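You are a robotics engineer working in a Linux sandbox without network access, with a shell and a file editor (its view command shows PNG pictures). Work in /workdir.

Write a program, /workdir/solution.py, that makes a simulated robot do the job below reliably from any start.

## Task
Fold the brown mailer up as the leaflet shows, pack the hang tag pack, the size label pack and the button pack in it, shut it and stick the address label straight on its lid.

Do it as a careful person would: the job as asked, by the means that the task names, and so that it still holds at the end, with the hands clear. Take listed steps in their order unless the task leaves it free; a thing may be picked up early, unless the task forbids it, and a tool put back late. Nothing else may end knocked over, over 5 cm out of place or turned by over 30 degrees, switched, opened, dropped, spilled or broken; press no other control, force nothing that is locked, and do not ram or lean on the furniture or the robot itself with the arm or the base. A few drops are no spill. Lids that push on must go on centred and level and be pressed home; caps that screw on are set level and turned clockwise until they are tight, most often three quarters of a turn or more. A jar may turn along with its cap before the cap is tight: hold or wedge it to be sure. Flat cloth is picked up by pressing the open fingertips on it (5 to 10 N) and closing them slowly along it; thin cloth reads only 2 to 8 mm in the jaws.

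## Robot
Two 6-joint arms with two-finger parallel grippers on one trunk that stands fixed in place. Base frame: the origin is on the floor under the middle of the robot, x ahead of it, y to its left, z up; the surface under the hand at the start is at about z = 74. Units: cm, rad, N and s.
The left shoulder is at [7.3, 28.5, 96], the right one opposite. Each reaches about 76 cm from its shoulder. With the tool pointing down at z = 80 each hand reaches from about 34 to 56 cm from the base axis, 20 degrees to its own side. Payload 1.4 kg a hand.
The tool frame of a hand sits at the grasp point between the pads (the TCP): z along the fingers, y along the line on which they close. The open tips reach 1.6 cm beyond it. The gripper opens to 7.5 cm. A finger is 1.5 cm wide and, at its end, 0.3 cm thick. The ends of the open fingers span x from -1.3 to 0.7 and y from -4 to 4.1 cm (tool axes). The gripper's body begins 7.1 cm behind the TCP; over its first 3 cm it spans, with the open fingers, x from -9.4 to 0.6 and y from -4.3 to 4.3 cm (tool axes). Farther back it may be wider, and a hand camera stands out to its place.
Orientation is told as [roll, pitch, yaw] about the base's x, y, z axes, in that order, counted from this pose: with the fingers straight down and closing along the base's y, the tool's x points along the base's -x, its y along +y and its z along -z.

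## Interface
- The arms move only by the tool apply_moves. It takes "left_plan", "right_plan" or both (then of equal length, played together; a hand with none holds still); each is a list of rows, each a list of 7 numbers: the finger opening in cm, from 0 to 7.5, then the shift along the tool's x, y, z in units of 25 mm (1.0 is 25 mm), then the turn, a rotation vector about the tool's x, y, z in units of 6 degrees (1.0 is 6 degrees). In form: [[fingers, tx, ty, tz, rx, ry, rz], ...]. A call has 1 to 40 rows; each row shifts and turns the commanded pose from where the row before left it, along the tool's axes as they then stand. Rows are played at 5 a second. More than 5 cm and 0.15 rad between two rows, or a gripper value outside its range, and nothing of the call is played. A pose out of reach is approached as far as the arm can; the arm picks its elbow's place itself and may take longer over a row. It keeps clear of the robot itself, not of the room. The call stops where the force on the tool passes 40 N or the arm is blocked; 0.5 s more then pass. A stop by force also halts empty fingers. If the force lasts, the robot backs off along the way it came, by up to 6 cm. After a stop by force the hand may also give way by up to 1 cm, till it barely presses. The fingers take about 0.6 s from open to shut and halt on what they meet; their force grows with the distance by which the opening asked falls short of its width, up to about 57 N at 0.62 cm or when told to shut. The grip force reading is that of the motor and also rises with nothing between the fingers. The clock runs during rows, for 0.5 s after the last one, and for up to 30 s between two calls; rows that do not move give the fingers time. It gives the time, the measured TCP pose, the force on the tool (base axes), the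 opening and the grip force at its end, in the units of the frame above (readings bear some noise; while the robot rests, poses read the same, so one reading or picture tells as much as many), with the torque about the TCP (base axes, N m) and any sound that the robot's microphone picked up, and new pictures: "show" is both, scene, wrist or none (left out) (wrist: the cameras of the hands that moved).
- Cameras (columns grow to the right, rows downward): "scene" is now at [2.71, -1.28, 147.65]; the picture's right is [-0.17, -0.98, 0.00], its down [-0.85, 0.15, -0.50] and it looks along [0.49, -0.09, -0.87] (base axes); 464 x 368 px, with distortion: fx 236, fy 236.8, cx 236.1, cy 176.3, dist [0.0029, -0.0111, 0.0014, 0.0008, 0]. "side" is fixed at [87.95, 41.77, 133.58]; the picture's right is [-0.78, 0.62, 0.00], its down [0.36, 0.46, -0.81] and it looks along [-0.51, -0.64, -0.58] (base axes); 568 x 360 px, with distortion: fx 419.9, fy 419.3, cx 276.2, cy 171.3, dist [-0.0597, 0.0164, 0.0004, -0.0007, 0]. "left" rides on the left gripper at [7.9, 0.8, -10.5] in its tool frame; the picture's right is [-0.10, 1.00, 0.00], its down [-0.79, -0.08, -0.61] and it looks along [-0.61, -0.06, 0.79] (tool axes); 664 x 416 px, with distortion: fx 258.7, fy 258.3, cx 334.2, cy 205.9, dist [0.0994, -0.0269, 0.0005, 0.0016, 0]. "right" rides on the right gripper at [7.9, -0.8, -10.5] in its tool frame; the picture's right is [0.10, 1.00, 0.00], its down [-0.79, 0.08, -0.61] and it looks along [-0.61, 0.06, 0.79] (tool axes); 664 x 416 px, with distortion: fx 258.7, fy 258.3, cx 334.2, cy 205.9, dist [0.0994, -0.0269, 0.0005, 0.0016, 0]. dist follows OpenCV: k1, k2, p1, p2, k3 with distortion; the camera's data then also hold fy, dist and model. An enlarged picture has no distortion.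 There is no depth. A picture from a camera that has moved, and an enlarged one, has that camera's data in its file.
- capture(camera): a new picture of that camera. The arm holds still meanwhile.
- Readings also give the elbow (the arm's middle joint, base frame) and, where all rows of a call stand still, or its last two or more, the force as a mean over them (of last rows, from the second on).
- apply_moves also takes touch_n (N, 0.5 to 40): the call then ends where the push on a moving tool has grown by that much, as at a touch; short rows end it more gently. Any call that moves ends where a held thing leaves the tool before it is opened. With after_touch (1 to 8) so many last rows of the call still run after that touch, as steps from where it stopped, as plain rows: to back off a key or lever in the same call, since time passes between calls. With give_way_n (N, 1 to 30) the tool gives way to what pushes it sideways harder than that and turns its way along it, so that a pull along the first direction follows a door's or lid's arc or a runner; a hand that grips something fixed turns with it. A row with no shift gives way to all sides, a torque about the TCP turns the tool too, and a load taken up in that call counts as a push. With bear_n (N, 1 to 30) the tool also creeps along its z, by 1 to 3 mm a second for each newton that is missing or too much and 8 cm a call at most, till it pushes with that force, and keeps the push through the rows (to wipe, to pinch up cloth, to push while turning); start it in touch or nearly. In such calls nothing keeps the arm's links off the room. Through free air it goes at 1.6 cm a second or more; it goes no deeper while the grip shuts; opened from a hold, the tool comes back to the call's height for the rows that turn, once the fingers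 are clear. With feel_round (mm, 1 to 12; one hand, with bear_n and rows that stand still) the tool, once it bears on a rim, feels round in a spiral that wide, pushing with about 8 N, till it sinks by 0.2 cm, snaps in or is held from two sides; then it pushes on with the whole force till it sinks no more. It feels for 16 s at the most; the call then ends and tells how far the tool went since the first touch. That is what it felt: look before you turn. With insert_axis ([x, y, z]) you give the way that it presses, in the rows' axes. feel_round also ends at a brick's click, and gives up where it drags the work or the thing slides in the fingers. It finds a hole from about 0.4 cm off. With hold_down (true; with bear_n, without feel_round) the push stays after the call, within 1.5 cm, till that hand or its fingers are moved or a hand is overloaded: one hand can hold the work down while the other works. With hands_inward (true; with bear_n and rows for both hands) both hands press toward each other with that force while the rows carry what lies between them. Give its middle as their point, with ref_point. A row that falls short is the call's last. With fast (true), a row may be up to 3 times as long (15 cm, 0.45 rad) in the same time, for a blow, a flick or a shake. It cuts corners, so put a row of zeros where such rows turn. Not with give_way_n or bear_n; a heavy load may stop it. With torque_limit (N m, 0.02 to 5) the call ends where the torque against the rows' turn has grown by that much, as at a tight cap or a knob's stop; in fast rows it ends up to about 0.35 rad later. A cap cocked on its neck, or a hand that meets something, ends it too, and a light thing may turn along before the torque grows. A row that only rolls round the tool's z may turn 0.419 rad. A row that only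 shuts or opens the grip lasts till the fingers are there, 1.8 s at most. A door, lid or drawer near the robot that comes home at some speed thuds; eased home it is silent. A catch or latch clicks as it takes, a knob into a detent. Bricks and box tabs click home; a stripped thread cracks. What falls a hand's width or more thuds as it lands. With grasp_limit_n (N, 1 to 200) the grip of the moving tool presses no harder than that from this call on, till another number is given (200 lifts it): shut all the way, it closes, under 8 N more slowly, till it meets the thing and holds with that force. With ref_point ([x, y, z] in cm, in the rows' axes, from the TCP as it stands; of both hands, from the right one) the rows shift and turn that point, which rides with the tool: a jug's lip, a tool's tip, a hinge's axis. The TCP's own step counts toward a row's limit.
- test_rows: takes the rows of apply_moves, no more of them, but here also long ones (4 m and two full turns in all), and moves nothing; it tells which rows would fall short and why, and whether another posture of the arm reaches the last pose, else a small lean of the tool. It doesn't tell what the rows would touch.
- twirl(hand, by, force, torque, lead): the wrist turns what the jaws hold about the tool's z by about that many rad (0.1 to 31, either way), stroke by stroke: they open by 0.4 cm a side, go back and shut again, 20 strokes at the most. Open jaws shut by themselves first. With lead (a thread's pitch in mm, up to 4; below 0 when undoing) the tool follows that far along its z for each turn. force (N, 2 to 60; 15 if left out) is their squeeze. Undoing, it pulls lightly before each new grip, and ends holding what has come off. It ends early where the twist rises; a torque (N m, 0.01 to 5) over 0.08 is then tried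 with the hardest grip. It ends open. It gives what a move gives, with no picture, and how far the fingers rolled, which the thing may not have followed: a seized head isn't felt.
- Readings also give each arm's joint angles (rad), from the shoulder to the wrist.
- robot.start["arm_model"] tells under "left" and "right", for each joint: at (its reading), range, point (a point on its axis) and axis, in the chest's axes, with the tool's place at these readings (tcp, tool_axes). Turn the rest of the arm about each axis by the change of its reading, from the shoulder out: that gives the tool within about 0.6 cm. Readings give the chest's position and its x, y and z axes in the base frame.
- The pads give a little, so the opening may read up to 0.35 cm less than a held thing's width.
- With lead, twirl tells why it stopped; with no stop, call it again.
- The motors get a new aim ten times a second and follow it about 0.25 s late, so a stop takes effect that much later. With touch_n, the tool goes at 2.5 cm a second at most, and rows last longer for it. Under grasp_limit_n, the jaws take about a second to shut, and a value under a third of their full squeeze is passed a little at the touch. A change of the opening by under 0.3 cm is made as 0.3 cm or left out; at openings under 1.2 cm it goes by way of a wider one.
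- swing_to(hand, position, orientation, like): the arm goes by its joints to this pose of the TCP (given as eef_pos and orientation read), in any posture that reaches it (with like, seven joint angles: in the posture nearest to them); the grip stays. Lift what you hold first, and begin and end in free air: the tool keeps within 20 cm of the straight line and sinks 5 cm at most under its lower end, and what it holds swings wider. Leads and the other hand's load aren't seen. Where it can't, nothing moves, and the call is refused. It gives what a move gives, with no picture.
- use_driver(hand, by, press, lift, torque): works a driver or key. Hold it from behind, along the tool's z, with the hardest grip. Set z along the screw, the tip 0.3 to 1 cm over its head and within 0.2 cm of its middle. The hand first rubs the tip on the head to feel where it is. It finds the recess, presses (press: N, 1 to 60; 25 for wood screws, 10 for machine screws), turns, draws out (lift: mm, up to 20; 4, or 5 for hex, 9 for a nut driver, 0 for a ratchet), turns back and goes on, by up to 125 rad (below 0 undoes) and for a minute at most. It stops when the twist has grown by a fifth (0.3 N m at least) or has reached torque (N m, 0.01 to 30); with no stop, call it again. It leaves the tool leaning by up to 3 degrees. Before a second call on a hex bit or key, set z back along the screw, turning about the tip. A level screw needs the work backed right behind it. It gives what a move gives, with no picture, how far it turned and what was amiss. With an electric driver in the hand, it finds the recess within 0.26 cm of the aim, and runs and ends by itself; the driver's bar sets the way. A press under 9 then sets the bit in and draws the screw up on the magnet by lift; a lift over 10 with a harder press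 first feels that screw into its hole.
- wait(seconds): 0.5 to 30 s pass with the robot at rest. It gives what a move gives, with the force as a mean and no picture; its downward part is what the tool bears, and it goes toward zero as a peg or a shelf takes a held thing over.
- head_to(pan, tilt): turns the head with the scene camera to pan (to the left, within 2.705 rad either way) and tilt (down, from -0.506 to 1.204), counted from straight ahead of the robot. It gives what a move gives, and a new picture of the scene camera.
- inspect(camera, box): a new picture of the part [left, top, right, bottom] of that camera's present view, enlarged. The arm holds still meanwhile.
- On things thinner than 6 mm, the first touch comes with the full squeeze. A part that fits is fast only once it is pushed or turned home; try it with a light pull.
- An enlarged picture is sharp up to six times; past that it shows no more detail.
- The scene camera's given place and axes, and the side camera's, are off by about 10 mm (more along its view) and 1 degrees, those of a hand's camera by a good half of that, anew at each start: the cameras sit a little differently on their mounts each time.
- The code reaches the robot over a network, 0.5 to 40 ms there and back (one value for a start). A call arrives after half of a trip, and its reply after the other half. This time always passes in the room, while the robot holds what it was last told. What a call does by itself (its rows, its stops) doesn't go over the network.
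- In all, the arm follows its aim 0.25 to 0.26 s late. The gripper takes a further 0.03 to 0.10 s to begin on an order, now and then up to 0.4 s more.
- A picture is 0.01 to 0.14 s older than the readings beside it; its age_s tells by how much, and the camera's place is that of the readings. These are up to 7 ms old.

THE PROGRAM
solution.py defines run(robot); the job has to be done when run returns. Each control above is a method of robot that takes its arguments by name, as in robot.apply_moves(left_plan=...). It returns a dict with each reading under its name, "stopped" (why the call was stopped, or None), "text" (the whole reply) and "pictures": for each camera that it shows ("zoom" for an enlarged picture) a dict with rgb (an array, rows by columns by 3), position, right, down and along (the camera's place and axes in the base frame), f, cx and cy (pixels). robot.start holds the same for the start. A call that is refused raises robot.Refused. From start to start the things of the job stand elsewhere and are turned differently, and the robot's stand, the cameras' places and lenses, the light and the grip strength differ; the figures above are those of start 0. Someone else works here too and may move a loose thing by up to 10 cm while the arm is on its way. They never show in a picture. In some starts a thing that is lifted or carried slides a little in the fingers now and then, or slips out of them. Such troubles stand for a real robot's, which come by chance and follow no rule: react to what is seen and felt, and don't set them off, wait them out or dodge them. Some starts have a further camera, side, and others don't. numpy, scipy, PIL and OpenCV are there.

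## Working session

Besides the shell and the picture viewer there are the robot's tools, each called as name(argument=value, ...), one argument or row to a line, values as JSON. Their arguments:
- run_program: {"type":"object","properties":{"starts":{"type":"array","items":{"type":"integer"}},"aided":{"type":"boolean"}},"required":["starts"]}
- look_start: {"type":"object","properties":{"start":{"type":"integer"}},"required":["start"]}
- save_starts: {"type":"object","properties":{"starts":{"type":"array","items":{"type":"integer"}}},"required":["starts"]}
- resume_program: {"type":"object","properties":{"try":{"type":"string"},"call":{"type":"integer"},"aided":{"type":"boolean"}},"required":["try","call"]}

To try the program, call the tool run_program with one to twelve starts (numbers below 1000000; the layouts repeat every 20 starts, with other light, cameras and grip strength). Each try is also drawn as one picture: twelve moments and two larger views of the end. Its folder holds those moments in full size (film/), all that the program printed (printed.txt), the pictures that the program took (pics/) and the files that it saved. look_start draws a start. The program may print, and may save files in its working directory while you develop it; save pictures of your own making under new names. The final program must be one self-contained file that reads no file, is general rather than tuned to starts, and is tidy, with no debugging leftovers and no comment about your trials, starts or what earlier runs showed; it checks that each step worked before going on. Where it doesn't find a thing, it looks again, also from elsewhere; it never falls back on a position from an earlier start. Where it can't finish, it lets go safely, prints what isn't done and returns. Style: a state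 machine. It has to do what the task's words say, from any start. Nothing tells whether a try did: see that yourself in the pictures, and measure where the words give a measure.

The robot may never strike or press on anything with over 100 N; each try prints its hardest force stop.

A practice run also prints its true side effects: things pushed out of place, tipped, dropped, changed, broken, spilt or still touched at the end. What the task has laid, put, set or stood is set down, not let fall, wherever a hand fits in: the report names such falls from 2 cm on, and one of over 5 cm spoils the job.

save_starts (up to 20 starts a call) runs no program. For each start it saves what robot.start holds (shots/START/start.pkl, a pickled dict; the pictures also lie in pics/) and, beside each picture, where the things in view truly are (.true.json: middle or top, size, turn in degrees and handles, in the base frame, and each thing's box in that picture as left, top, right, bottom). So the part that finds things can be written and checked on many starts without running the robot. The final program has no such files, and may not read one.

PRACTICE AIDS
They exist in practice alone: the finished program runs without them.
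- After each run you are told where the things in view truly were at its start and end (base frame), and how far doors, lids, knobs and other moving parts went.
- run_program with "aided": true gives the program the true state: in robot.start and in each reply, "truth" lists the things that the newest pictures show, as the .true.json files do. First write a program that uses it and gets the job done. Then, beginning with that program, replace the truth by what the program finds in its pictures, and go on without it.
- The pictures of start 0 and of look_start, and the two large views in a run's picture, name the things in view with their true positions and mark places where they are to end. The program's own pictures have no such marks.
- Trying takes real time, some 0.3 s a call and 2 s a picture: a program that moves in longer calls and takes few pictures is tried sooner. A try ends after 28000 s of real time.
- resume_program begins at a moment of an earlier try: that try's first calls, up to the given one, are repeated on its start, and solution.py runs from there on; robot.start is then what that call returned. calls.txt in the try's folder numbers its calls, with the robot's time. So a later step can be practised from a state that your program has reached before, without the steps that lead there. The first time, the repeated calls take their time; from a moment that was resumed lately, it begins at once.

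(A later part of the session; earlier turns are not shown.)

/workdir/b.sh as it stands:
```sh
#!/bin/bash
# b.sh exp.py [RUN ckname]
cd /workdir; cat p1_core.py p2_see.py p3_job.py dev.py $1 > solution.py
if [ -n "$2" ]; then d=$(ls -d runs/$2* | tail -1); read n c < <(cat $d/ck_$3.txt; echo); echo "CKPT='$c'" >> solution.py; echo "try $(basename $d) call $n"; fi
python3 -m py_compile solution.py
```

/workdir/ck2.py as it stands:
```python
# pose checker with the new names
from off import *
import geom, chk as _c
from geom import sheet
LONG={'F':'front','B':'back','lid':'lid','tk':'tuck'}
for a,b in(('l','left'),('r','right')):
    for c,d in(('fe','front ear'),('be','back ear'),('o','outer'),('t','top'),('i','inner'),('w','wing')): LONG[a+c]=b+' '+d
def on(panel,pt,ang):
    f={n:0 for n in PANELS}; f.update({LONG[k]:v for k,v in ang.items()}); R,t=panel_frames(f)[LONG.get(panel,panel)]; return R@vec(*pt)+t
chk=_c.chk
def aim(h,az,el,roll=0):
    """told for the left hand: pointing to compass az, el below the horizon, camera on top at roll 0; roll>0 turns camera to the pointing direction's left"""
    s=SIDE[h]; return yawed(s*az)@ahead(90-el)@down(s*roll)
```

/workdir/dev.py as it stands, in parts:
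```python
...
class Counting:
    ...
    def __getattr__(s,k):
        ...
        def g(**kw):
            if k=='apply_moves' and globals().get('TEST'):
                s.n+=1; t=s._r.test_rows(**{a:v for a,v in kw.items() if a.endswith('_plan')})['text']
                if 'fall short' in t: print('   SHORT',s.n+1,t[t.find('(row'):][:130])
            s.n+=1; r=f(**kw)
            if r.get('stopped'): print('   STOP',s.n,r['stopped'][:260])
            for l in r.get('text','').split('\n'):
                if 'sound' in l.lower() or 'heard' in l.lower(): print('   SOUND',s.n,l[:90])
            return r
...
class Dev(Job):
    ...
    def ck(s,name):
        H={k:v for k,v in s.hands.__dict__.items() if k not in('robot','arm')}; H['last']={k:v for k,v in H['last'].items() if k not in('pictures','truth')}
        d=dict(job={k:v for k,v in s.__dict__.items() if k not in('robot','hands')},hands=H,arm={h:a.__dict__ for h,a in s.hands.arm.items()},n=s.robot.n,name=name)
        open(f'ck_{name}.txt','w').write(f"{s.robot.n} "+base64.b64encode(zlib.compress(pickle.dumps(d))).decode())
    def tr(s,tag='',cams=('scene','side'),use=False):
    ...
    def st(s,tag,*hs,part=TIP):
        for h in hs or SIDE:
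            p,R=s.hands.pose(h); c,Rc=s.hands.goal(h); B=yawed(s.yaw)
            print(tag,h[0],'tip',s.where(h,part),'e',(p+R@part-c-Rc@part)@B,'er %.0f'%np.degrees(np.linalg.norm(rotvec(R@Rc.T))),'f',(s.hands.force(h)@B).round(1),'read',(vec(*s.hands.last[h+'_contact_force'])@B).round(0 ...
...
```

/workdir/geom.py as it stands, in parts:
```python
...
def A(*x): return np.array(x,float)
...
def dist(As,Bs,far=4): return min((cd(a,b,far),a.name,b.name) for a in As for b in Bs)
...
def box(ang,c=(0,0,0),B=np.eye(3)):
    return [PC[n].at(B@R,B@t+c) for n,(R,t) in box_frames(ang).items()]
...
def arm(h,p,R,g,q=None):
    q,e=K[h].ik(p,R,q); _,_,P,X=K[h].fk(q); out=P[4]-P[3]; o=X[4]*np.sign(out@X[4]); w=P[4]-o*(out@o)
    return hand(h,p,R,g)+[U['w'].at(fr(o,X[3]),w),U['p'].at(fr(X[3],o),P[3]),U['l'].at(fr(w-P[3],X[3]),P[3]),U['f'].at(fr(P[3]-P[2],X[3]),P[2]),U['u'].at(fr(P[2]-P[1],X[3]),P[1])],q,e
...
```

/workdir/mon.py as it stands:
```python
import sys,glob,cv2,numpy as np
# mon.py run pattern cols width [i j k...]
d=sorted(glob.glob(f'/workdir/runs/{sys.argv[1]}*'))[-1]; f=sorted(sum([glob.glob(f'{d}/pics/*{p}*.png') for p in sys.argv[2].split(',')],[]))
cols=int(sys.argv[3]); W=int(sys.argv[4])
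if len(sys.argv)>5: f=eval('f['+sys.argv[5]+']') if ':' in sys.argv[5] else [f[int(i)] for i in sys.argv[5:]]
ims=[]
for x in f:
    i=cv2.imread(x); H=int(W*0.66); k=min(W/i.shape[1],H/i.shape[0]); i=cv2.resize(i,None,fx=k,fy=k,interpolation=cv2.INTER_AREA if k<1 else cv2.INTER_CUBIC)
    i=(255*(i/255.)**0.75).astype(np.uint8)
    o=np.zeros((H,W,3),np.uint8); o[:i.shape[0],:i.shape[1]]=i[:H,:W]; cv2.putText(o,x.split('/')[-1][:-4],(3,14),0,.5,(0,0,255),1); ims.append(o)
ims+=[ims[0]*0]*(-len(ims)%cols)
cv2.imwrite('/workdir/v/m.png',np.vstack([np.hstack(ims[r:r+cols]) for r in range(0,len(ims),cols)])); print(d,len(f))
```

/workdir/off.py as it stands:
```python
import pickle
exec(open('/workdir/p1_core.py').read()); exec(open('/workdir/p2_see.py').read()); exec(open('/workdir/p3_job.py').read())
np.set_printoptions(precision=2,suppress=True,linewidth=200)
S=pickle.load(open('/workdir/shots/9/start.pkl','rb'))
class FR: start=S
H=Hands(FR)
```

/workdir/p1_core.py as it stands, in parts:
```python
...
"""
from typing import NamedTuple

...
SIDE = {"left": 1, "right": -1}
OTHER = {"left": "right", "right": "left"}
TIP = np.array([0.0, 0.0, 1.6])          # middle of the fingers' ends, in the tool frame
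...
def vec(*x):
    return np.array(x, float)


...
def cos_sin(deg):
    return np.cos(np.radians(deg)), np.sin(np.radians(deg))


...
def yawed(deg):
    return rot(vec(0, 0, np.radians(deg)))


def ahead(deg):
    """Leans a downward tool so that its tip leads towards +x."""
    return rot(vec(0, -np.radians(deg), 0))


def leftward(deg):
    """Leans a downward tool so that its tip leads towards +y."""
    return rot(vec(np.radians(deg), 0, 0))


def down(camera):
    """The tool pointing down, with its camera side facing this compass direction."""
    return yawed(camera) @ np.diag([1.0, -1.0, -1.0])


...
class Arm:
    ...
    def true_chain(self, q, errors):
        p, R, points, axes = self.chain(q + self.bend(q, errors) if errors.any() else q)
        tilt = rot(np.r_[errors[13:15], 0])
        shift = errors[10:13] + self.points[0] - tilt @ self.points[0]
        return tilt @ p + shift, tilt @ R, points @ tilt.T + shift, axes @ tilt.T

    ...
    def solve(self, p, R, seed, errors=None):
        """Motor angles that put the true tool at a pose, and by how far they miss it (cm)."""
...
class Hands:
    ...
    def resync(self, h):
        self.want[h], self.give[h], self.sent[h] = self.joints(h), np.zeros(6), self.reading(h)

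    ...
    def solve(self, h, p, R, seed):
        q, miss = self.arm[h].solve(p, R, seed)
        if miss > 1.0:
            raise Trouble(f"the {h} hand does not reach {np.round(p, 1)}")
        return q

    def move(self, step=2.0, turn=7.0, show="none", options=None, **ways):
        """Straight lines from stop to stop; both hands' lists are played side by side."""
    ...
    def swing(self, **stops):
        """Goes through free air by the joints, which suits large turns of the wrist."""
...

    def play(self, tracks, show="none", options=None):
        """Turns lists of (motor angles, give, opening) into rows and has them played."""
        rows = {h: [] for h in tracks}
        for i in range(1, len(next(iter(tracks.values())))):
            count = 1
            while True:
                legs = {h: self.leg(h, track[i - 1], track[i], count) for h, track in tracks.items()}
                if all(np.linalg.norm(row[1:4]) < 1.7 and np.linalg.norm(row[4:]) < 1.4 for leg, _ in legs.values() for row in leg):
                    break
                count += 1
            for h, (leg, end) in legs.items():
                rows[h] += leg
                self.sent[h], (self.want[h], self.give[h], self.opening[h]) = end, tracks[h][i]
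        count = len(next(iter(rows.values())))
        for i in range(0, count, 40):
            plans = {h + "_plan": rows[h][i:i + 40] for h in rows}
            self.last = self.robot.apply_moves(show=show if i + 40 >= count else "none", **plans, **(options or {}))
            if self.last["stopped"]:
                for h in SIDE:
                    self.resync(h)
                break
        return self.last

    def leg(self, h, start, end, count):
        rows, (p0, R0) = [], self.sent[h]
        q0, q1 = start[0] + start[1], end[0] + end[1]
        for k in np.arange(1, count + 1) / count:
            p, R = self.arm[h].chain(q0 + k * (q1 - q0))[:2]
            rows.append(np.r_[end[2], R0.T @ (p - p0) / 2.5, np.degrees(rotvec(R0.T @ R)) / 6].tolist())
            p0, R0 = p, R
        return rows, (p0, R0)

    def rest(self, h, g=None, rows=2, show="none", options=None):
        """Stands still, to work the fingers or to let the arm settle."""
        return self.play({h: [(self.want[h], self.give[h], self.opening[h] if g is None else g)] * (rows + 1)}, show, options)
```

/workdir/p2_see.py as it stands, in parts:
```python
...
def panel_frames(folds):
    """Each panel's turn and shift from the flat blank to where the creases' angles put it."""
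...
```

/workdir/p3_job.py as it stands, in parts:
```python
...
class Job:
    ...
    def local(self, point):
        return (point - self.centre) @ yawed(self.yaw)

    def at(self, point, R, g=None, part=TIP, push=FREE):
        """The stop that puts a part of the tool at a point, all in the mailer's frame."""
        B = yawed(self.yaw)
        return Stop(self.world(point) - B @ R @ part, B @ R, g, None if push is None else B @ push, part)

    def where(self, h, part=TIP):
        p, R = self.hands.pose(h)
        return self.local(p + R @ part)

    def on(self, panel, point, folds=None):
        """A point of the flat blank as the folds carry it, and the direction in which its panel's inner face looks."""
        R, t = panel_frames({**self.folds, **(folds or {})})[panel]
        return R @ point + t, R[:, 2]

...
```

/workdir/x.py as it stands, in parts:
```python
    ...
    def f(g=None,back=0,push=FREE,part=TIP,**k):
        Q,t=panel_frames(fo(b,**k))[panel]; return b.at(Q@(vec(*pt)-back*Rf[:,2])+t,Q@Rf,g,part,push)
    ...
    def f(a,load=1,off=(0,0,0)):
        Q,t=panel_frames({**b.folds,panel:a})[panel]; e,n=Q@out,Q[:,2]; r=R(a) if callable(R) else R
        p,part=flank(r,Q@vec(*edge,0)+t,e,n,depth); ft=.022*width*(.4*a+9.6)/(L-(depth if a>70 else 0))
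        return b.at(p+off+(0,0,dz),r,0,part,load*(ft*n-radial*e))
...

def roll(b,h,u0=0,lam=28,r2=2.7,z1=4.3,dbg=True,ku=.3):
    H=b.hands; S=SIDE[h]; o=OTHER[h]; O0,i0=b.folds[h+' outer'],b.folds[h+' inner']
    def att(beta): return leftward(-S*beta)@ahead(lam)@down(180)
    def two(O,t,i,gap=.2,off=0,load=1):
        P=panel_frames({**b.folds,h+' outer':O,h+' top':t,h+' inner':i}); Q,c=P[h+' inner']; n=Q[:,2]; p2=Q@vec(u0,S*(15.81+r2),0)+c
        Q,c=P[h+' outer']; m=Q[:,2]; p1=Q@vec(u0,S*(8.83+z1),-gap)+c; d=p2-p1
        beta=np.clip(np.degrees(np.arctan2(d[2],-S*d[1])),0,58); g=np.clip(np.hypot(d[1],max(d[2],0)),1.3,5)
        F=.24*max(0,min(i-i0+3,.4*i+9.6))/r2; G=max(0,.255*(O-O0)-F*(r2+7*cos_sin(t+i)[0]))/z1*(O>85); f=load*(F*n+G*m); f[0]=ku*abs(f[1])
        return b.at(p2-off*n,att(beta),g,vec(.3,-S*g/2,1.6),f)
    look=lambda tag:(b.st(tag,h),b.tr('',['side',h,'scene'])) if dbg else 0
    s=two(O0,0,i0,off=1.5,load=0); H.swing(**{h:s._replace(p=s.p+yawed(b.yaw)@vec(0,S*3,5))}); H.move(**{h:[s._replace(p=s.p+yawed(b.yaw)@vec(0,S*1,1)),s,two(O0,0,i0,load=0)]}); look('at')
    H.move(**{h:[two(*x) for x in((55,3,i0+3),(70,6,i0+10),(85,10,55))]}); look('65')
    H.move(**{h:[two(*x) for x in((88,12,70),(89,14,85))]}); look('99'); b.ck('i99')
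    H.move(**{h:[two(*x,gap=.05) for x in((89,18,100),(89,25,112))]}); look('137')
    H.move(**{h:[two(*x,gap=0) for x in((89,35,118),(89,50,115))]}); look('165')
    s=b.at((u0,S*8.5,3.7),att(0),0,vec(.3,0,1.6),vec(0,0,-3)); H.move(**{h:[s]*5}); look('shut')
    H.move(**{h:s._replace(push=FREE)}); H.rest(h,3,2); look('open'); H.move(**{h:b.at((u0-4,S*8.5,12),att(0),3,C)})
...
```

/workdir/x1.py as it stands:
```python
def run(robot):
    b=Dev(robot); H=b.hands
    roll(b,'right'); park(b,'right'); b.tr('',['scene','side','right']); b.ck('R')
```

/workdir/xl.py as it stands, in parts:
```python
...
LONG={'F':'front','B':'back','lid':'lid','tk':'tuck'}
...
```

View /workdir/v/m.png

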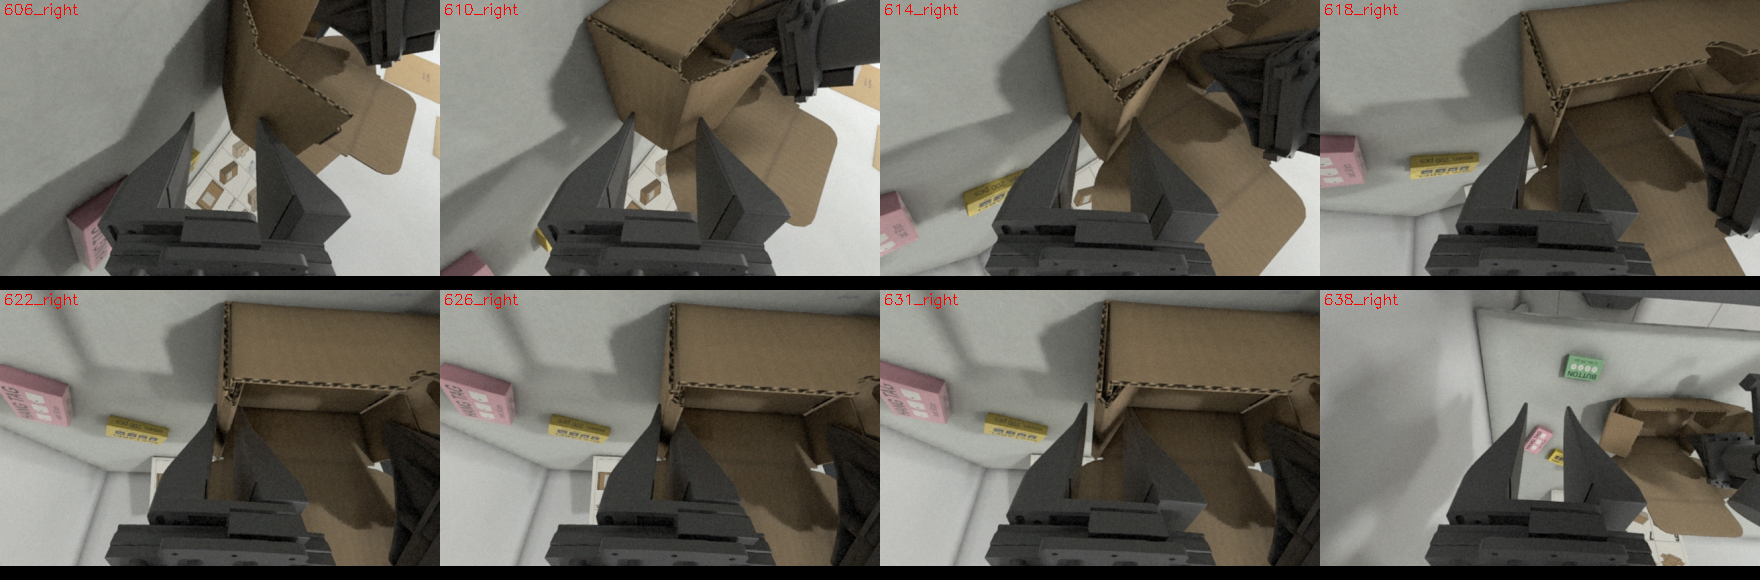

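```bash
cd /workdir
python3 - <<'E'
s=open('p1_core.py').read()
a=s.index('    def play(self'); b=s.index('    def leg(self')
s=s[:a]+'''    def play(self, tracks, show="none", options=None):
        """Has lists of (motor angles, give, opening) played. Card slipping past a finger ends a call; then it goes on."""
        while True:
            aims = {h: (self.want[h], self.give[h], self.opening[h]) for h in SIDE}
            rows, legs = self.rows(tracks)
            for i in range(0, len(legs), 40):
                plans = {h + "_plan": rows[h][i:i + 40] for h in rows}
                self.last = self.robot.apply_moves(show=show if i + 40 >= len(legs) else "none", **plans, **(options or {}))
                if self.last["stopped"]:
                    break
            else:
                return self.last
            for h in SIDE:
                self.resync(h)
            if "left the tool" not in self.last["stopped"]:
                return self.last
            reached = legs[i + int(re.search(r"row (\\d+)", self.last["stopped"])[1]) - 1]
            left = legs[-1] + 1 - reached
            tracks = {h: [(self.want[h], self.give[h], 0)] + (tracks[h][reached:] if h in tracks else [aims[h]] * left) for h in SIDE}

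    def rows(self, tracks):
        """The rows for each hand, and for each row the point of the tracks that it heads for."""
        rows, owners = {h: [] for h in tracks}, []
        for i in range(1, len(next(iter(tracks.values())))):
            count = 1
            while True:
                legs = {h: self.leg(h, track[i - 1], track[i], count) for h, track in tracks.items()}
                if all(np.linalg.norm(row[1:4]) < 1.7 and np.linalg.norm(row[4:]) < 1.4 for leg, _ in legs.values() for row in leg):
                    break
                count += 1
            owners += [i] * count
            for h, (leg, end) in legs.items():
                rows[h] += leg
                self.sent[h], (self.want[h], self.give[h], self.opening[h]) = end, tracks[h][i]
        return rows, owners

'''+s[b:]
s=s.replace("from typing import NamedTuple","import re\nfrom typing import NamedTuple")
open('p1_core.py','w').write(s)
s=open('xl.py').read()
s=s[:s.index('def roll(')]
s+='''def roll(b,h,u0=0,lam=28,z1=4.3,dbg=True,ku=.3):
    H=b.hands; S=SIDE[h]; o=OTHER[h]; O0,i0=b.folds[h+' outer'],b.folds[h+' inner']
    def att(beta): return leftward(-S*beta)@ahead(lam)@down(180)
    def two(O,t,i,r2,gap=.2,off=0,load=1):
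        P=panel_frames({**b.folds,h+' outer':O,h+' top':t,h+' inner':i}); Q,c=P[h+' inner']; n=Q[:,2]; e=S*Q[:,1]; p2=Q@vec(u0,S*(15.81+r2),0)+c
        Q,c=P[h+' outer']; m=Q[:,2]; p1=Q@vec(u0,S*(8.83+z1),-gap)+c; d=p2-p1
        beta=np.clip(np.degrees(np.arctan2(d[2],-S*d[1])),0,np.interp(O,[45,85],[38,56])); g=np.clip(np.hypot(d[1],max(d[2],0)),1.3,5)
        F=.24*max(0,min(i-i0+3,.4*i+9.6))/r2; G=max(0,.255*(O-O0)-F*(r2+7*cos_sin(t+i)[0]))/z1*(O>85); f=load*(F*n+G*m+F*e*(t+i>100)); f[0]=ku*abs(f[1])
        return b.at(p2-off*n,att(beta),g,vec(.3,-S*g/2,1.6),f)
    look=lambda tag:(b.st(tag),b.tr('',['side',h,'scene'])) if dbg else 0
    s=two(O0,0,i0,2.2,off=1.2,load=0); H.swing(**{h:s._replace(p=s.p+yawed(b.yaw)@vec(0,S*2,6))}); H.move(**{h:[s._replace(p=s.p+yawed(b.yaw)@vec(0,S*.5,1)),s,two(O0,0,i0,2.2,load=0)]}); look('at')
    H.move(**{h:[two(*x) for x in((55,3,i0+3,2.2),(70,6,i0+10,2.2),(85,10,55,2.2))]}); look('65')
    H.move(**{h:[two(*x) for x in((88,17,63,2.3),(89,27,72,2.5))]}); look('99')
    H.move(**{h:[two(*x,gap=.05) for x in((89,40,78,2.7),(89,55,82,3))]}); look('137')
    H.move(**{h:[two(*x,gap=0) for x in((89,68,85,3.2),(89,80,87,3.4))]}); look('167')
    s=lambda z,n:b.at((u0,S*8.5,z),att(0),0,vec(.3,0,1.6),vec(0,0,-n)); H.move(options=dict(grasp_limit_n=8),**{h:[s(3,3)]*5}); look('shut')
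    H.move(**{h:[s(2.7,10),s(2.4,20),s(2.4,20)]}); look('wiped')
    H.move(**{h:s(b.where(h)[2],0)}); H.rest(h,3,2,options=dict(grasp_limit_n=200)); look('open'); H.move(**{h:b.at((u0-4,S*8.5,12),att(0),3,C)})
'''
open('xl.py','w').write(s)
s=open('dev.py').read()
s=s.replace("if 'sound' in l.lower() or 'heard' in l.lower()","if any(w in l.lower() for w in('sound','heard','click','thud','microph'))")
open('dev.py','w').write(s)
E
cat xl.py x1.py > x.py; ./b.sh x.py 065 B
```

```text
try 065_start9 call 539
```

resume_program(
  try="065_start9",
  call=539,
  aided=true,
)

```text
start 9: the program ran to its end; ended at 710 s after 41 calls; force stops 0; side effects: parcel left back ear is still touched; picture: runs/067_start9/film.png
truly, at the start (base frame, cm): brown mailer middle [39.2, 0.7, 74.1], turned -84.0 degrees; hang tag pack middle [48.7, -31.8, 74.8], turned 155.0 degrees; brown mailer inside top [39.6, 0.7, 74.3], turned -84.0 degrees; size label pack middle [55.3, -17.5, 74.8], turned -117.0 degrees; button pack middle [30.2, -20.9, 74.8], turned -93.0 degrees; address label middle [50.1, 25.4, 81.5], turned -56.0 degrees; brown mailer left front ear middle [29.4, 10.7, 74.1], turned to -0.0 degrees (shut 90.0, open 0.0); brown mailer left outer wall middle [37.9, 12.6, 74.1], turned to -0.0 degrees (shut 90.0, open 0.0); brown mailer left wall top middle [37.5, 16.1, 74.1], turned to 0.0 degrees (shut 90.0, open 0.0); brown mailer right inner wall middle [41.2, -18.1, 74.1], turned to 0.0 degrees (shut 90.0, open 0.0); brown mailer front wall middle [30.4, -0.2, 74.1], turned to 0.0 degrees (shut 90.0, open 0.0); brown mailer left inner wall middle [37.1, 19.5, 74.1], turned to 0.0 degrees (shut 90.0, open 0.0); brown mailer right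 front ear middle [31.7, -11.2, 74.1], turned to -0.0 degrees (shut 90.0, open 0.0); brown mailer right wall top middle [40.8, -14.7, 74.1], turned to 0.0 degrees (shut 90.0, open 0.0); brown mailer right outer wall middle [40.4, -11.2, 74.1], turned to -0.0 degrees (shut 90.0, open 0.0); brown mailer left back ear middle [46.6, 12.5, 74.1], turned to 0.0 degrees (shut 90.0, open 0.0)
truly, at the end (base frame, cm): brown mailer middle [39.6, -3.9, 74.1], turned -84.0 degrees; hang tag pack middle [48.7, -31.8, 74.8], turned 155.0 degrees; brown mailer inside top [40.0, -3.9, 74.3], turned -84.0 degrees; size label pack middle [55.5, -23.6, 74.8], turned -112.0 degrees; button pack middle [27.8, -24.1, 74.8], turned -94.0 degrees; address label middle [50.1, 25.4, 81.5], turned -56.0 degrees; brown mailer left back ear middle [42.2, 4.7, 77.3], turned to 94.1 degrees (shut 90.0, open 0.0); brown mailer left outer wall middle [38.5, 7.4, 76.1], turned to 37.1 degrees (shut 90.0, open 0.0); brown mailer left front ear middle [35.4, 4.3, 77.4], turned to 86.5 degrees (shut 90.0, open 0.0); brown mailer left wall top middle [38.3, 10.1, 78.2], turned to -0.8 degrees (shut 90.0, open 0.0); brown mailer left inner wall middle [38.2, 10.9, 81.4], turned to 44.4 degrees (shut 90.0, open 0.0); brown mailer left lid wing middle [45.0, 6.7, 86.0], turned to 0.2 degrees (shut 90.0, open 0.0); brown mailer back wall middle [45.5, -3.4, 77.3], turned to 86.2 degrees (shut 90.0, open 0.0); brown mailer front wall middle [33.7, -4.5, 77.3], turned to 85.0 degrees (shut 90.0, open 0.0); brown mailer lid middle [46.0, -3.3, 85.9], turned to 0.1 degrees (shut 90.0, open 0.0); brown mailer right back ear middle [43.8, -12.0, 77.3], turned to 90.4 degrees (shut 90.0, open 0.0)
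truly, parts that move: brown mailer left front ear turns from 90 (shut) to 0 (open) degrees: -0 at the start, -0 to 86.6 on the way, 86.5 at the end; brown mailer left outer wall turns from 90 (shut) to 0 (open) degrees: -0 at the start, -0 to 37.4 on the way, 37.1 at the end; brown mailer left wall top turns from 90 (shut) to 0 (open) degrees: 0 at the start, -0.8 to 0 on the way, -0.8 at the end; brown mailer right inner wall turns from 90 (shut) to 0 (open) degrees: 0 at the start, 0 to 150.5 on the way, 81.2 at the end; brown mailer front wall turns from 90 (shut) to 0 (open) degrees: 0 at the start, 0 to 85 on the way, 85 at the end; brown mailer left inner wall turns from 90 (shut) to 0 (open) degrees: 0 at the start, 0 to 44.4 on the way, 44.4 at the end; brown mailer right front ear turns from 90 (shut) to 0 (open) degrees: -0 at the start, -0 to 94.4 on the way, 86.5 at the end; brown mailer right wall top turns from 90 (shut) to 0 (open) degrees: 0 at the start, -0.9 to 13.2 on the way, 1 at the end
at l tip [2.92 8.11 3.09] e [ 0.15 -0.38  0.07] er 2 f [-1.2  1.5 -6.7] read [-0.  1.  8.] g 0.22
at r tip [  0.41 -16.61   5.92] e [ 0.15 -0.08  0.27] er 1 f [ 0.8  0.6 -1.9] read [-0. -1.  2.] g 4.8
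>>  ([39.4, -4.5, 74.1], 5.0, 0) B=86 lfe=87 lbe=93 lo=37 lt=-1 li=44 ro=8 rt=10 ri=86
65 l tip [3.81 9.52 3.25] e [1.04 1.03 0.24] er 4 f [-3.3 -0.4 -6.1] read [2. 4. 6.] g 0.22
65 r tip [  1.65 -10.47   7.27] e [ 1.39 -1.62  0.69] er 4 f [ 2.3  8.7 -6.2] read [-4. -7.  8.] g 4.42
>>  ([40.3, -2.6, 74.3], 6.0, 1) lfe=87 rfe=86 lbe=96 rbe=89 lo=37 lt=-1 li=44 ro=37 rt=13 ri=109
99 l tip [4.01 9.84 3.34] e [1.23 1.35 0.33] er 5 f [-3.9 -0.9 -6.3] read [2. 4. 8.] g 0.22
99 r tip [  1.76 -10.37   5.01] e [ 1.49 -2.58 -0.76] er 7 f [-2.4  5.2 -1.2] read [ 1. -6.  2.] g 3.94
>>  ([40.5, -2.1, 74.3], 5.0, 1) lfe=87 rfe=79 lbe=97 rbe=89 lo=37 lt=-1 li=44 ro=22 rt=11 ri=118
137 l tip [3.52 9.26 3.08] e [0.75 0.77 0.06] er 4 f [-2.8  0.3 -5.6] read [2. 3. 6.] g 0.22
137 r tip [ 0.27 -6.25  4.69] e [ 0.    1.42 -0.07] er 3 f [-0.3  0.6 -1.1] read [-3. -2.  1.] g 2.98
>>  ([39.8, -2.8, 74.2], 4.0, 0) lfe=87 rfe=94 lbe=97 rbe=95 lo=37 lt=-1 li=44 ro=29 rt=7 ri=141
167 l tip [3.51 9.24 3.06] e [0.74 0.75 0.05] er 4 f [-3.   0.4 -5.5] read [1. 4. 7.] g 0.22
167 r tip [ 0.33 -6.55  3.49] e [0.06 1.63 0.02] er 3 f [-0.  -0.  -1.5] read [-2. -1.  2.] g 1.7
>>  ([39.8, -2.9, 74.1], 4.0, 0) lfe=87 rfe=91 lbe=97 rbe=92 lo=37 lt=-1 li=44 ro=28 rt=8 ri=150
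shut l tip [3.1  8.5  3.04] e [0.33 0.01 0.02] er 3 f [-2.2  1.  -6.2] read [0. 2. 7.] g 0.22
shut r tip [ 0.29 -8.15  2.9 ] e [ 0.03  0.35 -0.25] er 1 f [-1.4 -0.9 -0.2] read [-0.  0.  2.] g 0.26
>>  ([39.6, -3.9, 74.1], 6.0, 0) lfe=86 rfe=88 lbe=94 rbe=90 lo=37 lt=-1 li=44 ro=23 rt=1 ri=81
wiped l tip [3.11 8.49 3.01] e [ 0.34 -0.    0.  ] er 3 f [-2.4  1.1 -6. ] read [-0.  2.  7.] g 0.22
wiped r tip [ 0.2  -7.94  2.55] e [-0.06  0.56  0.01] er 1 f [ -0.4  -0.8 -19.1] read [-3. -1. 21.] g 0.26
>>  ([39.6, -3.9, 74.1], 6.0, 0) lfe=86 rfe=92 lbe=94 rbe=93 lo=37 lt=-1 li=44 ro=23 rt=1 ri=81
open l tip [3.1  8.49 3.04] e [0.33 0.   0.02] er 3 f [-2.2  1.  -6.2] read [0. 2. 8.] g 0.22
open r tip [ 0.21 -8.2   2.63] e [-0.05  0.3  -0.06] er 0 f [-0.4 -0.3  0.6] read [ 0. -0. -1.] g 2.94
>>  ([39.6, -3.9, 74.1], 6.0, 0) lfe=86 rfe=86 lbe=94 rbe=90 lo=37 lt=-1 li=44 ro=23 rt=1 ri=81
>>  ([39.6, -3.9, 74.1], 6.0, 0) F=85 B=86 lfe=86 lbe=94 rbe=90 lo=37 lt=-1 li=44
```

```bash
cd /workdir && python3 mon.py 067 right,side 4 440 -19:-11; tail -45 runs/067_start9/calls.txt | head -8; ls runs/067_start9/film; python3 - <<'E'
import base64,zlib,pickle
d=pickle.loads(zlib.decompress(base64.b64decode(open('/workdir/runs/065_start9/ck_B.txt').read().split()[1])))
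print(d['job']['folds'],d['job']['centre'],d['job']['yaw'],d['hands']['last']['right_eef_pos'])
E
```

```text
/workdir/runs/067_start9 8
536 688.0 s apply_moves
537 688.0 s capture
538 688.0 s capture
539 688.0 s capture
540 690.3 s apply_moves
541 691.0 s swing_to
542 692.6 s apply_moves
543 692.6 s capture
00_688s.png
01_693s.png
02_695s.png
03_696s.png
04_697s.png
05_699s.png
06_699s.png
07_701s.png
08_703s.png
09_705s.png
10_710s.png
11_710s.png
{'base': 0.0, 'front': 82.9, 'back': 85.5, 'lid': 0.1, 'tuck': -0.0, 'left front ear': 86.6, 'left back ear': 92.7, 'left outer': 37.4, 'left top': -0.8, 'left inner': 44.2, 'left wing': 0.2, 'right front ear': 86.4, 'right back ear': 88.9, 'right outer': 42.8, 'right top': 0.4, 'right inner': 35.4, 'right wing': 0.3} [40.35903299 -3.00391127 74.        ] 5.795776879037305 [23.53, -32.34, 100.11]
```

View /workdir/v/m.png

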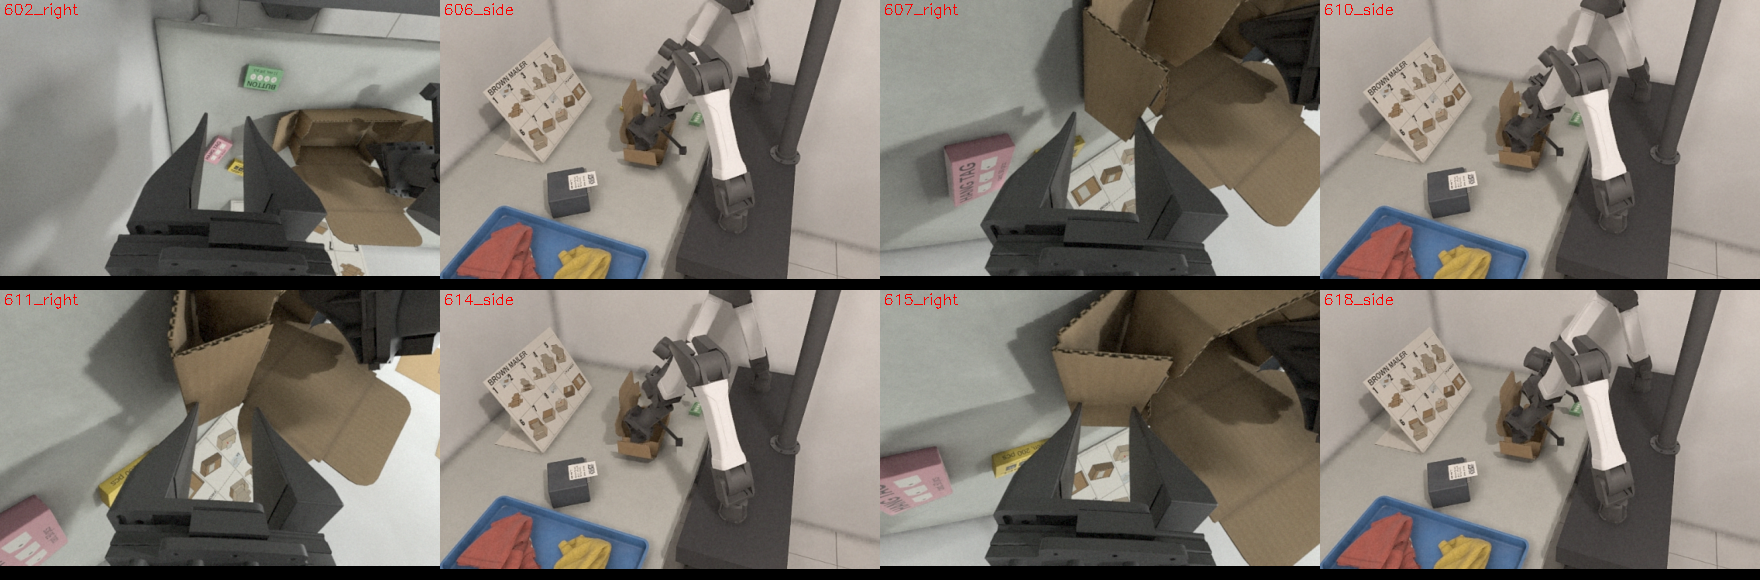

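```bash
cd /workdir && cat > t.py <<'E'
from ck2 import *
import base64,zlib
d=pickle.loads(zlib.decompress(base64.b64decode(open('runs/065_start9/ck_B.txt').read().split()[1])))
b=object.__new__(Job); b.__dict__.update(d['job']); A=H.arm['right']; A.__dict__.update(d['arm']['right'])
exec(open('xl.py').read())
q0=d['hands']['want']['right']; S=-1; h='right'
Q,c=panel_frames(b.folds)['right inner']; p2=Q@vec(0,S*18,0)+c; print(p2,Q@vec(0,S*22,0)+c)
s=b.at(p2-1.2*Q[:,2],leftward(38)@ahead(28)@down(180),4.8,vec(.3,2.4,1.6)); s1=s._replace(p=s.p+yawed(b.yaw)@vec(0,-2,6))
q1=A.solve(s1.p,s1.R,q0)[0]
ang={k:b.folds[v] for k,v in LONG.items()}; bx=geom.box(ang,b.centre,yawed(b.yaw))
for k in np.linspace(0,1,11):
    q=q0+k*(q1-q0); p,R,P,X=A.true_chain(q,A.errors); parts,_,_=geom.arm('right',p,R,4.8)
    print(k.round(1),b.local(p+R@vec(0,2.4,1.6)),min((o.V[:,1].min().round(1),o.name) for o in parts),geom.dist(parts,bx))
for k in np.linspace(0,1,6):
    p=s1.p+k*(s.p-s1.p); parts,_,_=geom.arm('right',p,s.R,4.8); print(b.local(p+s.R@vec(0,2.4,1.6)),geom.dist(parts,bx))
E
python3 t.py
```

```text
[  0.   -14.53   7.01] [  0.   -15.32  10.93]
0.0 [-17.87 -23.91  24.4 ] (np.float64(-36.1), 'fin') (np.float64(18.239154222735387), 'fin', 'ri')
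0.1 [-15.32 -23.19  22.78] (np.float64(-35.9), 'mount') (np.float64(15.711612018553831), 'tip', 'ri')
0.2 [-12.89 -22.48  21.26] (np.float64(-35.8), 'wrist4') (np.float64(13.344311826937528), 'tip', 'ri')
0.3 [-10.61 -21.81  19.84] (np.float64(-36.1), 'wrist4') (np.float64(11.282540683893425), 'tip', 'ri')
0.4 [ -8.48 -21.15  18.53] (np.float64(-36.4), 'wrist4') (np.float64(9.528844676065958), 'tip', 'ri')
0.5 [ -6.53 -20.53  17.32] (np.float64(-36.8), 'wrist4') (np.float64(8.05009025753639), 'tip', 'ri')
0.6 [ -4.76 -19.93  16.23] (np.float64(-37.1), 'wrist4') (np.float64(6.688105574892913), 'tip', 'ri')
0.7 [ -3.18 -19.35  15.24] (np.float64(-37.4), 'wrist4') (np.float64(5.442162057610739), 'tip', 'ri')
0.8 [ -1.82 -18.81  14.36] (np.float64(-37.6), 'wrist4') (np.float64(4.310071991178058), 'tip', 'ri')
0.9 [ -0.66 -18.28  13.58] (np.float64(-37.9), 'wrist4') (np.float64(3.47475033876208), 'tip', 'ri')
1.0 [  0.26 -17.79  12.89] (np.float64(-38.2), 'wrist4') (np.float64(2.633976548903765), 'tip', 'ri')
[  0.26 -17.79  12.89] (np.float64(2.6339678691821025), 'tip', 'ri')
[  0.26 -17.39  11.69] (np.float64(1.6277264037813735), 'tip', 'ri')
[  0.26 -16.99  10.49] (np.float64(1.1317935742223606), 'tip', 'ri')
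[  0.26 -16.59   9.29] (np.float64(0.9759580470836133), 'tip', 'ri')
[  0.26 -16.19   8.09] (np.float64(0.8416638656405055), 'tip', 'ri')
[  0.26 -15.79   6.89] (np.float64(0.7060364456193575), 'tip', 'ri')
```

```bash
cd /workdir && python3 - <<'E'
s=open('xl.py').read()
s=s.replace("s=two(O0,0,i0,2.2,off=1.2,load=0); H.swing(**{h:s._replace(p=s.p+yawed(b.yaw)@vec(0,S*2,6))}); H.move(**{h:[s._replace(p=s.p+yawed(b.yaw)@vec(0,S*.5,1)),s,two(O0,0,i0,2.2,load=0)]}); look('at')",
"s=two(O0,0,i0,2.2,off=2.8,load=0); H.swing(**{h:s._replace(p=s.p+yawed(b.yaw)@vec(-9,S*1,4))}); look('pre'); H.move(**{h:s}); look('by'); H.move(**{h:two(O0,0,i0,2.2,load=0)}); look('at')")
s=s.replace("look=lambda tag:(b.st(tag),b.tr('',['side',h,'scene']))","look=lambda tag:(b.st(tag,h),b.tr('',['side',h,'scene']))")
open('xl.py','w').write(s)
E
cat xl.py x1.py > x.py; ./b.sh x.py 065 B
```

```text
try 065_start9 call 539
```

resume_program(
  try="065_start9",
  call=539,
  aided=true,
)

```text
start 9: the program ran to its end; ended at 711 s after 48 calls; force stops 0; side effects: parcel left back ear is still touched; picture: runs/068_start9/film.png
truly, at the start (base frame, cm): brown mailer middle [39.2, 0.7, 74.1], turned -84.0 degrees; hang tag pack middle [48.7, -31.8, 74.8], turned 155.0 degrees; brown mailer inside top [39.6, 0.7, 74.3], turned -84.0 degrees; size label pack middle [55.3, -17.5, 74.8], turned -117.0 degrees; button pack middle [30.2, -20.9, 74.8], turned -93.0 degrees; address label middle [50.1, 25.4, 81.5], turned -56.0 degrees; brown mailer left front ear middle [29.4, 10.7, 74.1], turned to -0.0 degrees (shut 90.0, open 0.0); brown mailer left outer wall middle [37.9, 12.6, 74.1], turned to -0.0 degrees (shut 90.0, open 0.0); brown mailer left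 wall top middle [37.5, 16.1, 74.1], turned to 0.0 degrees (shut 90.0, open 0.0); brown mailer right inner wall middle [41.2, -18.1, 74.1], turned to 0.0 degrees (shut 90.0, open 0.0); brown mailer front wall middle [30.4, -0.2, 74.1], turned to 0.0 degrees (shut 90.0, open 0.0); brown mailer left inner wall middle [37.1, 19.5, 74.1], turned to 0.0 degrees (shut 90.0, open 0.0); brown mailer right front ear middle [31.7, -11.2, 74.1], turned to -0.0 degrees (shut 90.0, open 0.0); brown mailer right wall top middle [40.8, -14.7, 74.1], turned to 0.0 degrees (shut 90.0, open 0.0); brown mailer right outer wall middle [40.4, -11.2, 74.1], turned to -0.0 degrees (shut 90.0, open 0.0); brown mailer left back ear middle [46.6, 12.5, 74.1], turned to 0.0 degrees (shut 90.0, open 0.0)
truly, at the end (base frame, cm): brown mailer middle [39.3, -4.4, 74.1], turned -86.0 degrees; hang tag pack middle [48.7, -31.8, 74.8], turned 155.0 degrees; brown mailer inside top [39.7, -4.4, 74.3], turned -86.0 degrees; size label pack middle [55.5, -23.6, 74.8], turned -112.0 degrees; button pack middle [27.8, -24.1, 74.8], turned -94.0 degrees; address label middle [50.1, 25.4, 81.5], turned -56.0 degrees; brown mailer left back ear middle [42.0, 4.2, 77.3], turned to 93.8 degrees (shut 90.0, open 0.0); brown mailer left outer wall middle [38.4, 6.9, 76.1], turned to 37.3 degrees (shut 90.0, open 0.0); brown mailer left front ear middle [35.1, 3.9, 77.4], turned to 86.5 degrees (shut 90.0, open 0.0); brown mailer left wall top middle [38.2, 9.7, 78.2], turned to -0.8 degrees (shut 90.0, open 0.0); brown mailer left inner wall middle [38.2, 10.4, 81.4], turned to 44.3 degrees (shut 90.0, open 0.0); brown mailer left lid wing middle [45.0, 6.1, 85.9], turned to 0.2 degrees (shut 90.0, open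 0.0); brown mailer back wall middle [45.2, -4.0, 77.3], turned to 85.8 degrees (shut 90.0, open 0.0); brown mailer front wall middle [33.3, -4.9, 77.2], turned to 83.1 degrees (shut 90.0, open 0.0); brown mailer lid middle [45.8, -3.9, 85.9], turned to 0.1 degrees (shut 90.0, open 0.0); brown mailer right back ear middle [43.3, -12.6, 77.3], turned to 89.5 degrees (shut 90.0, open 0.0)
truly, parts that move: brown mailer left front ear turns from 90 (shut) to 0 (open) degrees: -0 at the start, -0 to 86.6 on the way, 86.5 at the end; brown mailer left outer wall turns from 90 (shut) to 0 (open) degrees: -0 at the start, -0 to 37.4 on the way, 37.3 at the end; brown mailer left wall top turns from 90 (shut) to 0 (open) degrees: 0 at the start, -0.8 to 0 on the way, -0.8 at the end; brown mailer right inner wall turns from 90 (shut) to 0 (open) degrees: 0 at the start, 0 to 133.6 on the way, 73.6 at the end; brown mailer front wall turns from 90 (shut) to 0 (open) degrees: 0 at the start, 0 to 83.1 on the way, 83.1 at the end; brown mailer left inner wall turns from 90 (shut) to 0 (open) degrees: 0 at the start, 0 to 44.3 on the way, 44.3 at the end; brown mailer right front ear turns from 90 (shut) to 0 (open) degrees: -0 at the start, -0 to 90.8 on the way, 86.5 at the end; brown mailer right wall top turns from 90 (shut) to 0 (open) degrees: 0 at the start, -0.9 to 50.4 on the way, 26 at the end
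pre r tip [ -8.67 -20.29   9.18] e [ 0.06 -0.02  0.1 ] er 0 f [ 0.6  0.7 -0.7] read [-0. -1.  0.] g 4.8
>>  ([39.4, -4.5, 74.1], 5.0, 0) F=83 B=86 lfe=87 lbe=93 lo=37 lt=-1 li=44 ri=32
by r tip [  0.15 -19.26   5.11] e [-0.11  0.01  0.03] er 0 f [ 0.9  0.5 -0.8] read [-2.  1.  1.] g 4.8
>>  ([39.4, -4.5, 74.1], 5.0, 0) B=86 lfe=87 lbe=93 lo=37 lt=-1 li=44 ro=37 rt=-1 ri=32
at r tip [  0.32 -16.69   5.56] e [ 0.06 -0.16 -0.09] er 0 f [ 0.8  0.3 -0.6] read [ 1. -1.  1.] g 4.8
>>  ([39.4, -4.5, 74.1], 5.0, 0) B=86 lfe=87 lbe=93 lo=37 lt=-1 li=44 ro=43 ri=34
65 r tip [ 0.54 -9.08  6.59] e [ 0.27 -0.23  0.01] er 1 f [ 1.   2.4 -2.1] read [ 2. -3.  2.] g 4.42
>>  ([39.4, -4.5, 74.1], 5.0, 0) lfe=87 rfe=90 lbe=93 rbe=90 lo=37 lt=-1 li=44 ro=90 rt=7 ri=49
99 r tip [ 0.58 -7.71  5.67] e [ 0.31  0.08 -0.1 ] er 1 f [-0.9 -1.2 -2.3] read [ 2. -1.  0.] g 3.94
>>  ([39.4, -4.5, 74.1], 5.0, 0) lfe=87 rfe=91 lbe=93 rbe=92 lo=37 lt=-1 li=44 ro=90 rt=12 ri=95
137 r tip [ 0.42 -7.19  4.69] e [ 0.16  0.48 -0.08] er 1 f [-0.   2.8 -2.4] read [ 2. -1.  2.] g 2.82
>>  ([39.4, -4.4, 74.1], 5.0, 0) lfe=87 rfe=90 lbe=93 rbe=91 lo=37 lt=-1 li=44 ro=90 rt=9 ri=129
167 r tip [ 0.41 -7.52  4.45] e [0.15 0.66 0.99] er 2 f [ 3.3  2.4 -9.6] read [-2. -1.  6.] g 1.92
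>>  ([39.4, -4.3, 74.1], 5.0, 0) lfe=87 rfe=90 lbe=93 rbe=91 lo=37 lt=-1 li=44 ro=90 rt=21 ri=134
shut r tip [ 0.58 -8.02  4.04] e [0.31 0.48 0.9 ] er 1 f [ 2.3 -0.1 -8.4] read [-2. -0.  7.] g 1.63
>>  ([39.4, -4.3, 74.1], 5.0, 0) lfe=87 rfe=90 lbe=93 rbe=90 lo=37 lt=-1 li=44 ro=90 rt=35 ri=128
wiped r tip [-0.89 -8.17  0.58] e [-1.15  0.33 -1.96] er 3 f [-3.9 -2.1 -7.4] read [2. 1. 9.] g 1.5
>>  ([39.3, -4.4, 74.1], 5.0, 0) lfe=87 rfe=90 lbe=94 rbe=90 lo=37 lt=-1 li=44 ro=90 rt=50 ri=123
open r tip [-0.51 -8.68  0.75] e [-0.78 -0.19  0.03] er 2 f [ 2.7  0.7 -4. ] read [-2. -1.  4.] g 3.01
>>  ([39.4, -4.4, 74.1], 5.0, 0) lfe=87 rfe=90 lbe=94 rbe=90 lo=37 lt=-1 li=44 ro=90 rt=50 ri=123
>>  ([39.3, -4.4, 74.1], 4.0, 0) F=83 B=86 lfe=86 lbe=94 rbe=90 lo=37 lt=-1 li=44
```

```bash
cd /workdir
python3 - <<'E'
s=open('xl.py').read()
a=s.index("    H.move(**{h:[two(*x) for x in((55,3,i0+3,2.2)"); 
s=s[:a]+'''    H.move(**{h:[two(*x) for x in((55,3,i0+3,2.4),(70,6,i0+10,2.5),(85,8,57,2.6),(88,10,72,2.7),(89,12,88,2.8))]}); look('100')
    H.move(**{h:[two(*x,gap=.05) for x in((89,12,105,2.9),(89,12,122,3),(89,20,132,3.3))]}); look('152'); b.ck('r152')
    home(b,h,u0,lam)
def home(b,h,u0=0,lam=28):
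    H=b.hands; S=SIDE[h]
    look=lambda tag:(b.st(tag,h),b.tr('',['side',h,'scene']))
    s=lambda u,z,lam,g,n=0:b.at((u,S*(9.1-g/2),z),ahead(lam)@down(180),g,TIP,vec(0,0,-n))._replace(part=vec(.65,0,-6.2) if n else TIP)
    H.move(**{h:[s(u0,3.6,lam,2.4),s(u0+.7,2.8,33,2.4),s(u0+1.5,1.8,38,2.4)]}); look('deep')
    H.move(**{h:[s(u0+1.5,1.8,38,1.3)]*3}); look('narrow')
    for n in(3,10,18,26,32):
        H.move(**{h:[s(u0+1.5,1.1,38,1.3,n)]*2}); look(str(n))
    H.rest(h,0,3); look('shut'); H.rest(h,1.4,2); look('loose')
    H.move(**{h:s(u0+1.5,1.8,38,1.4)}); H.rest(h,3,2); look('open'); H.move(**{h:s(u0-4,12,lam,3)})
'''
open('xl.py','w').write(s)
E
cat xl.py x1.py > x.py; ./b.sh x.py 065 B
```

```text
try 065_start9 call 539
```

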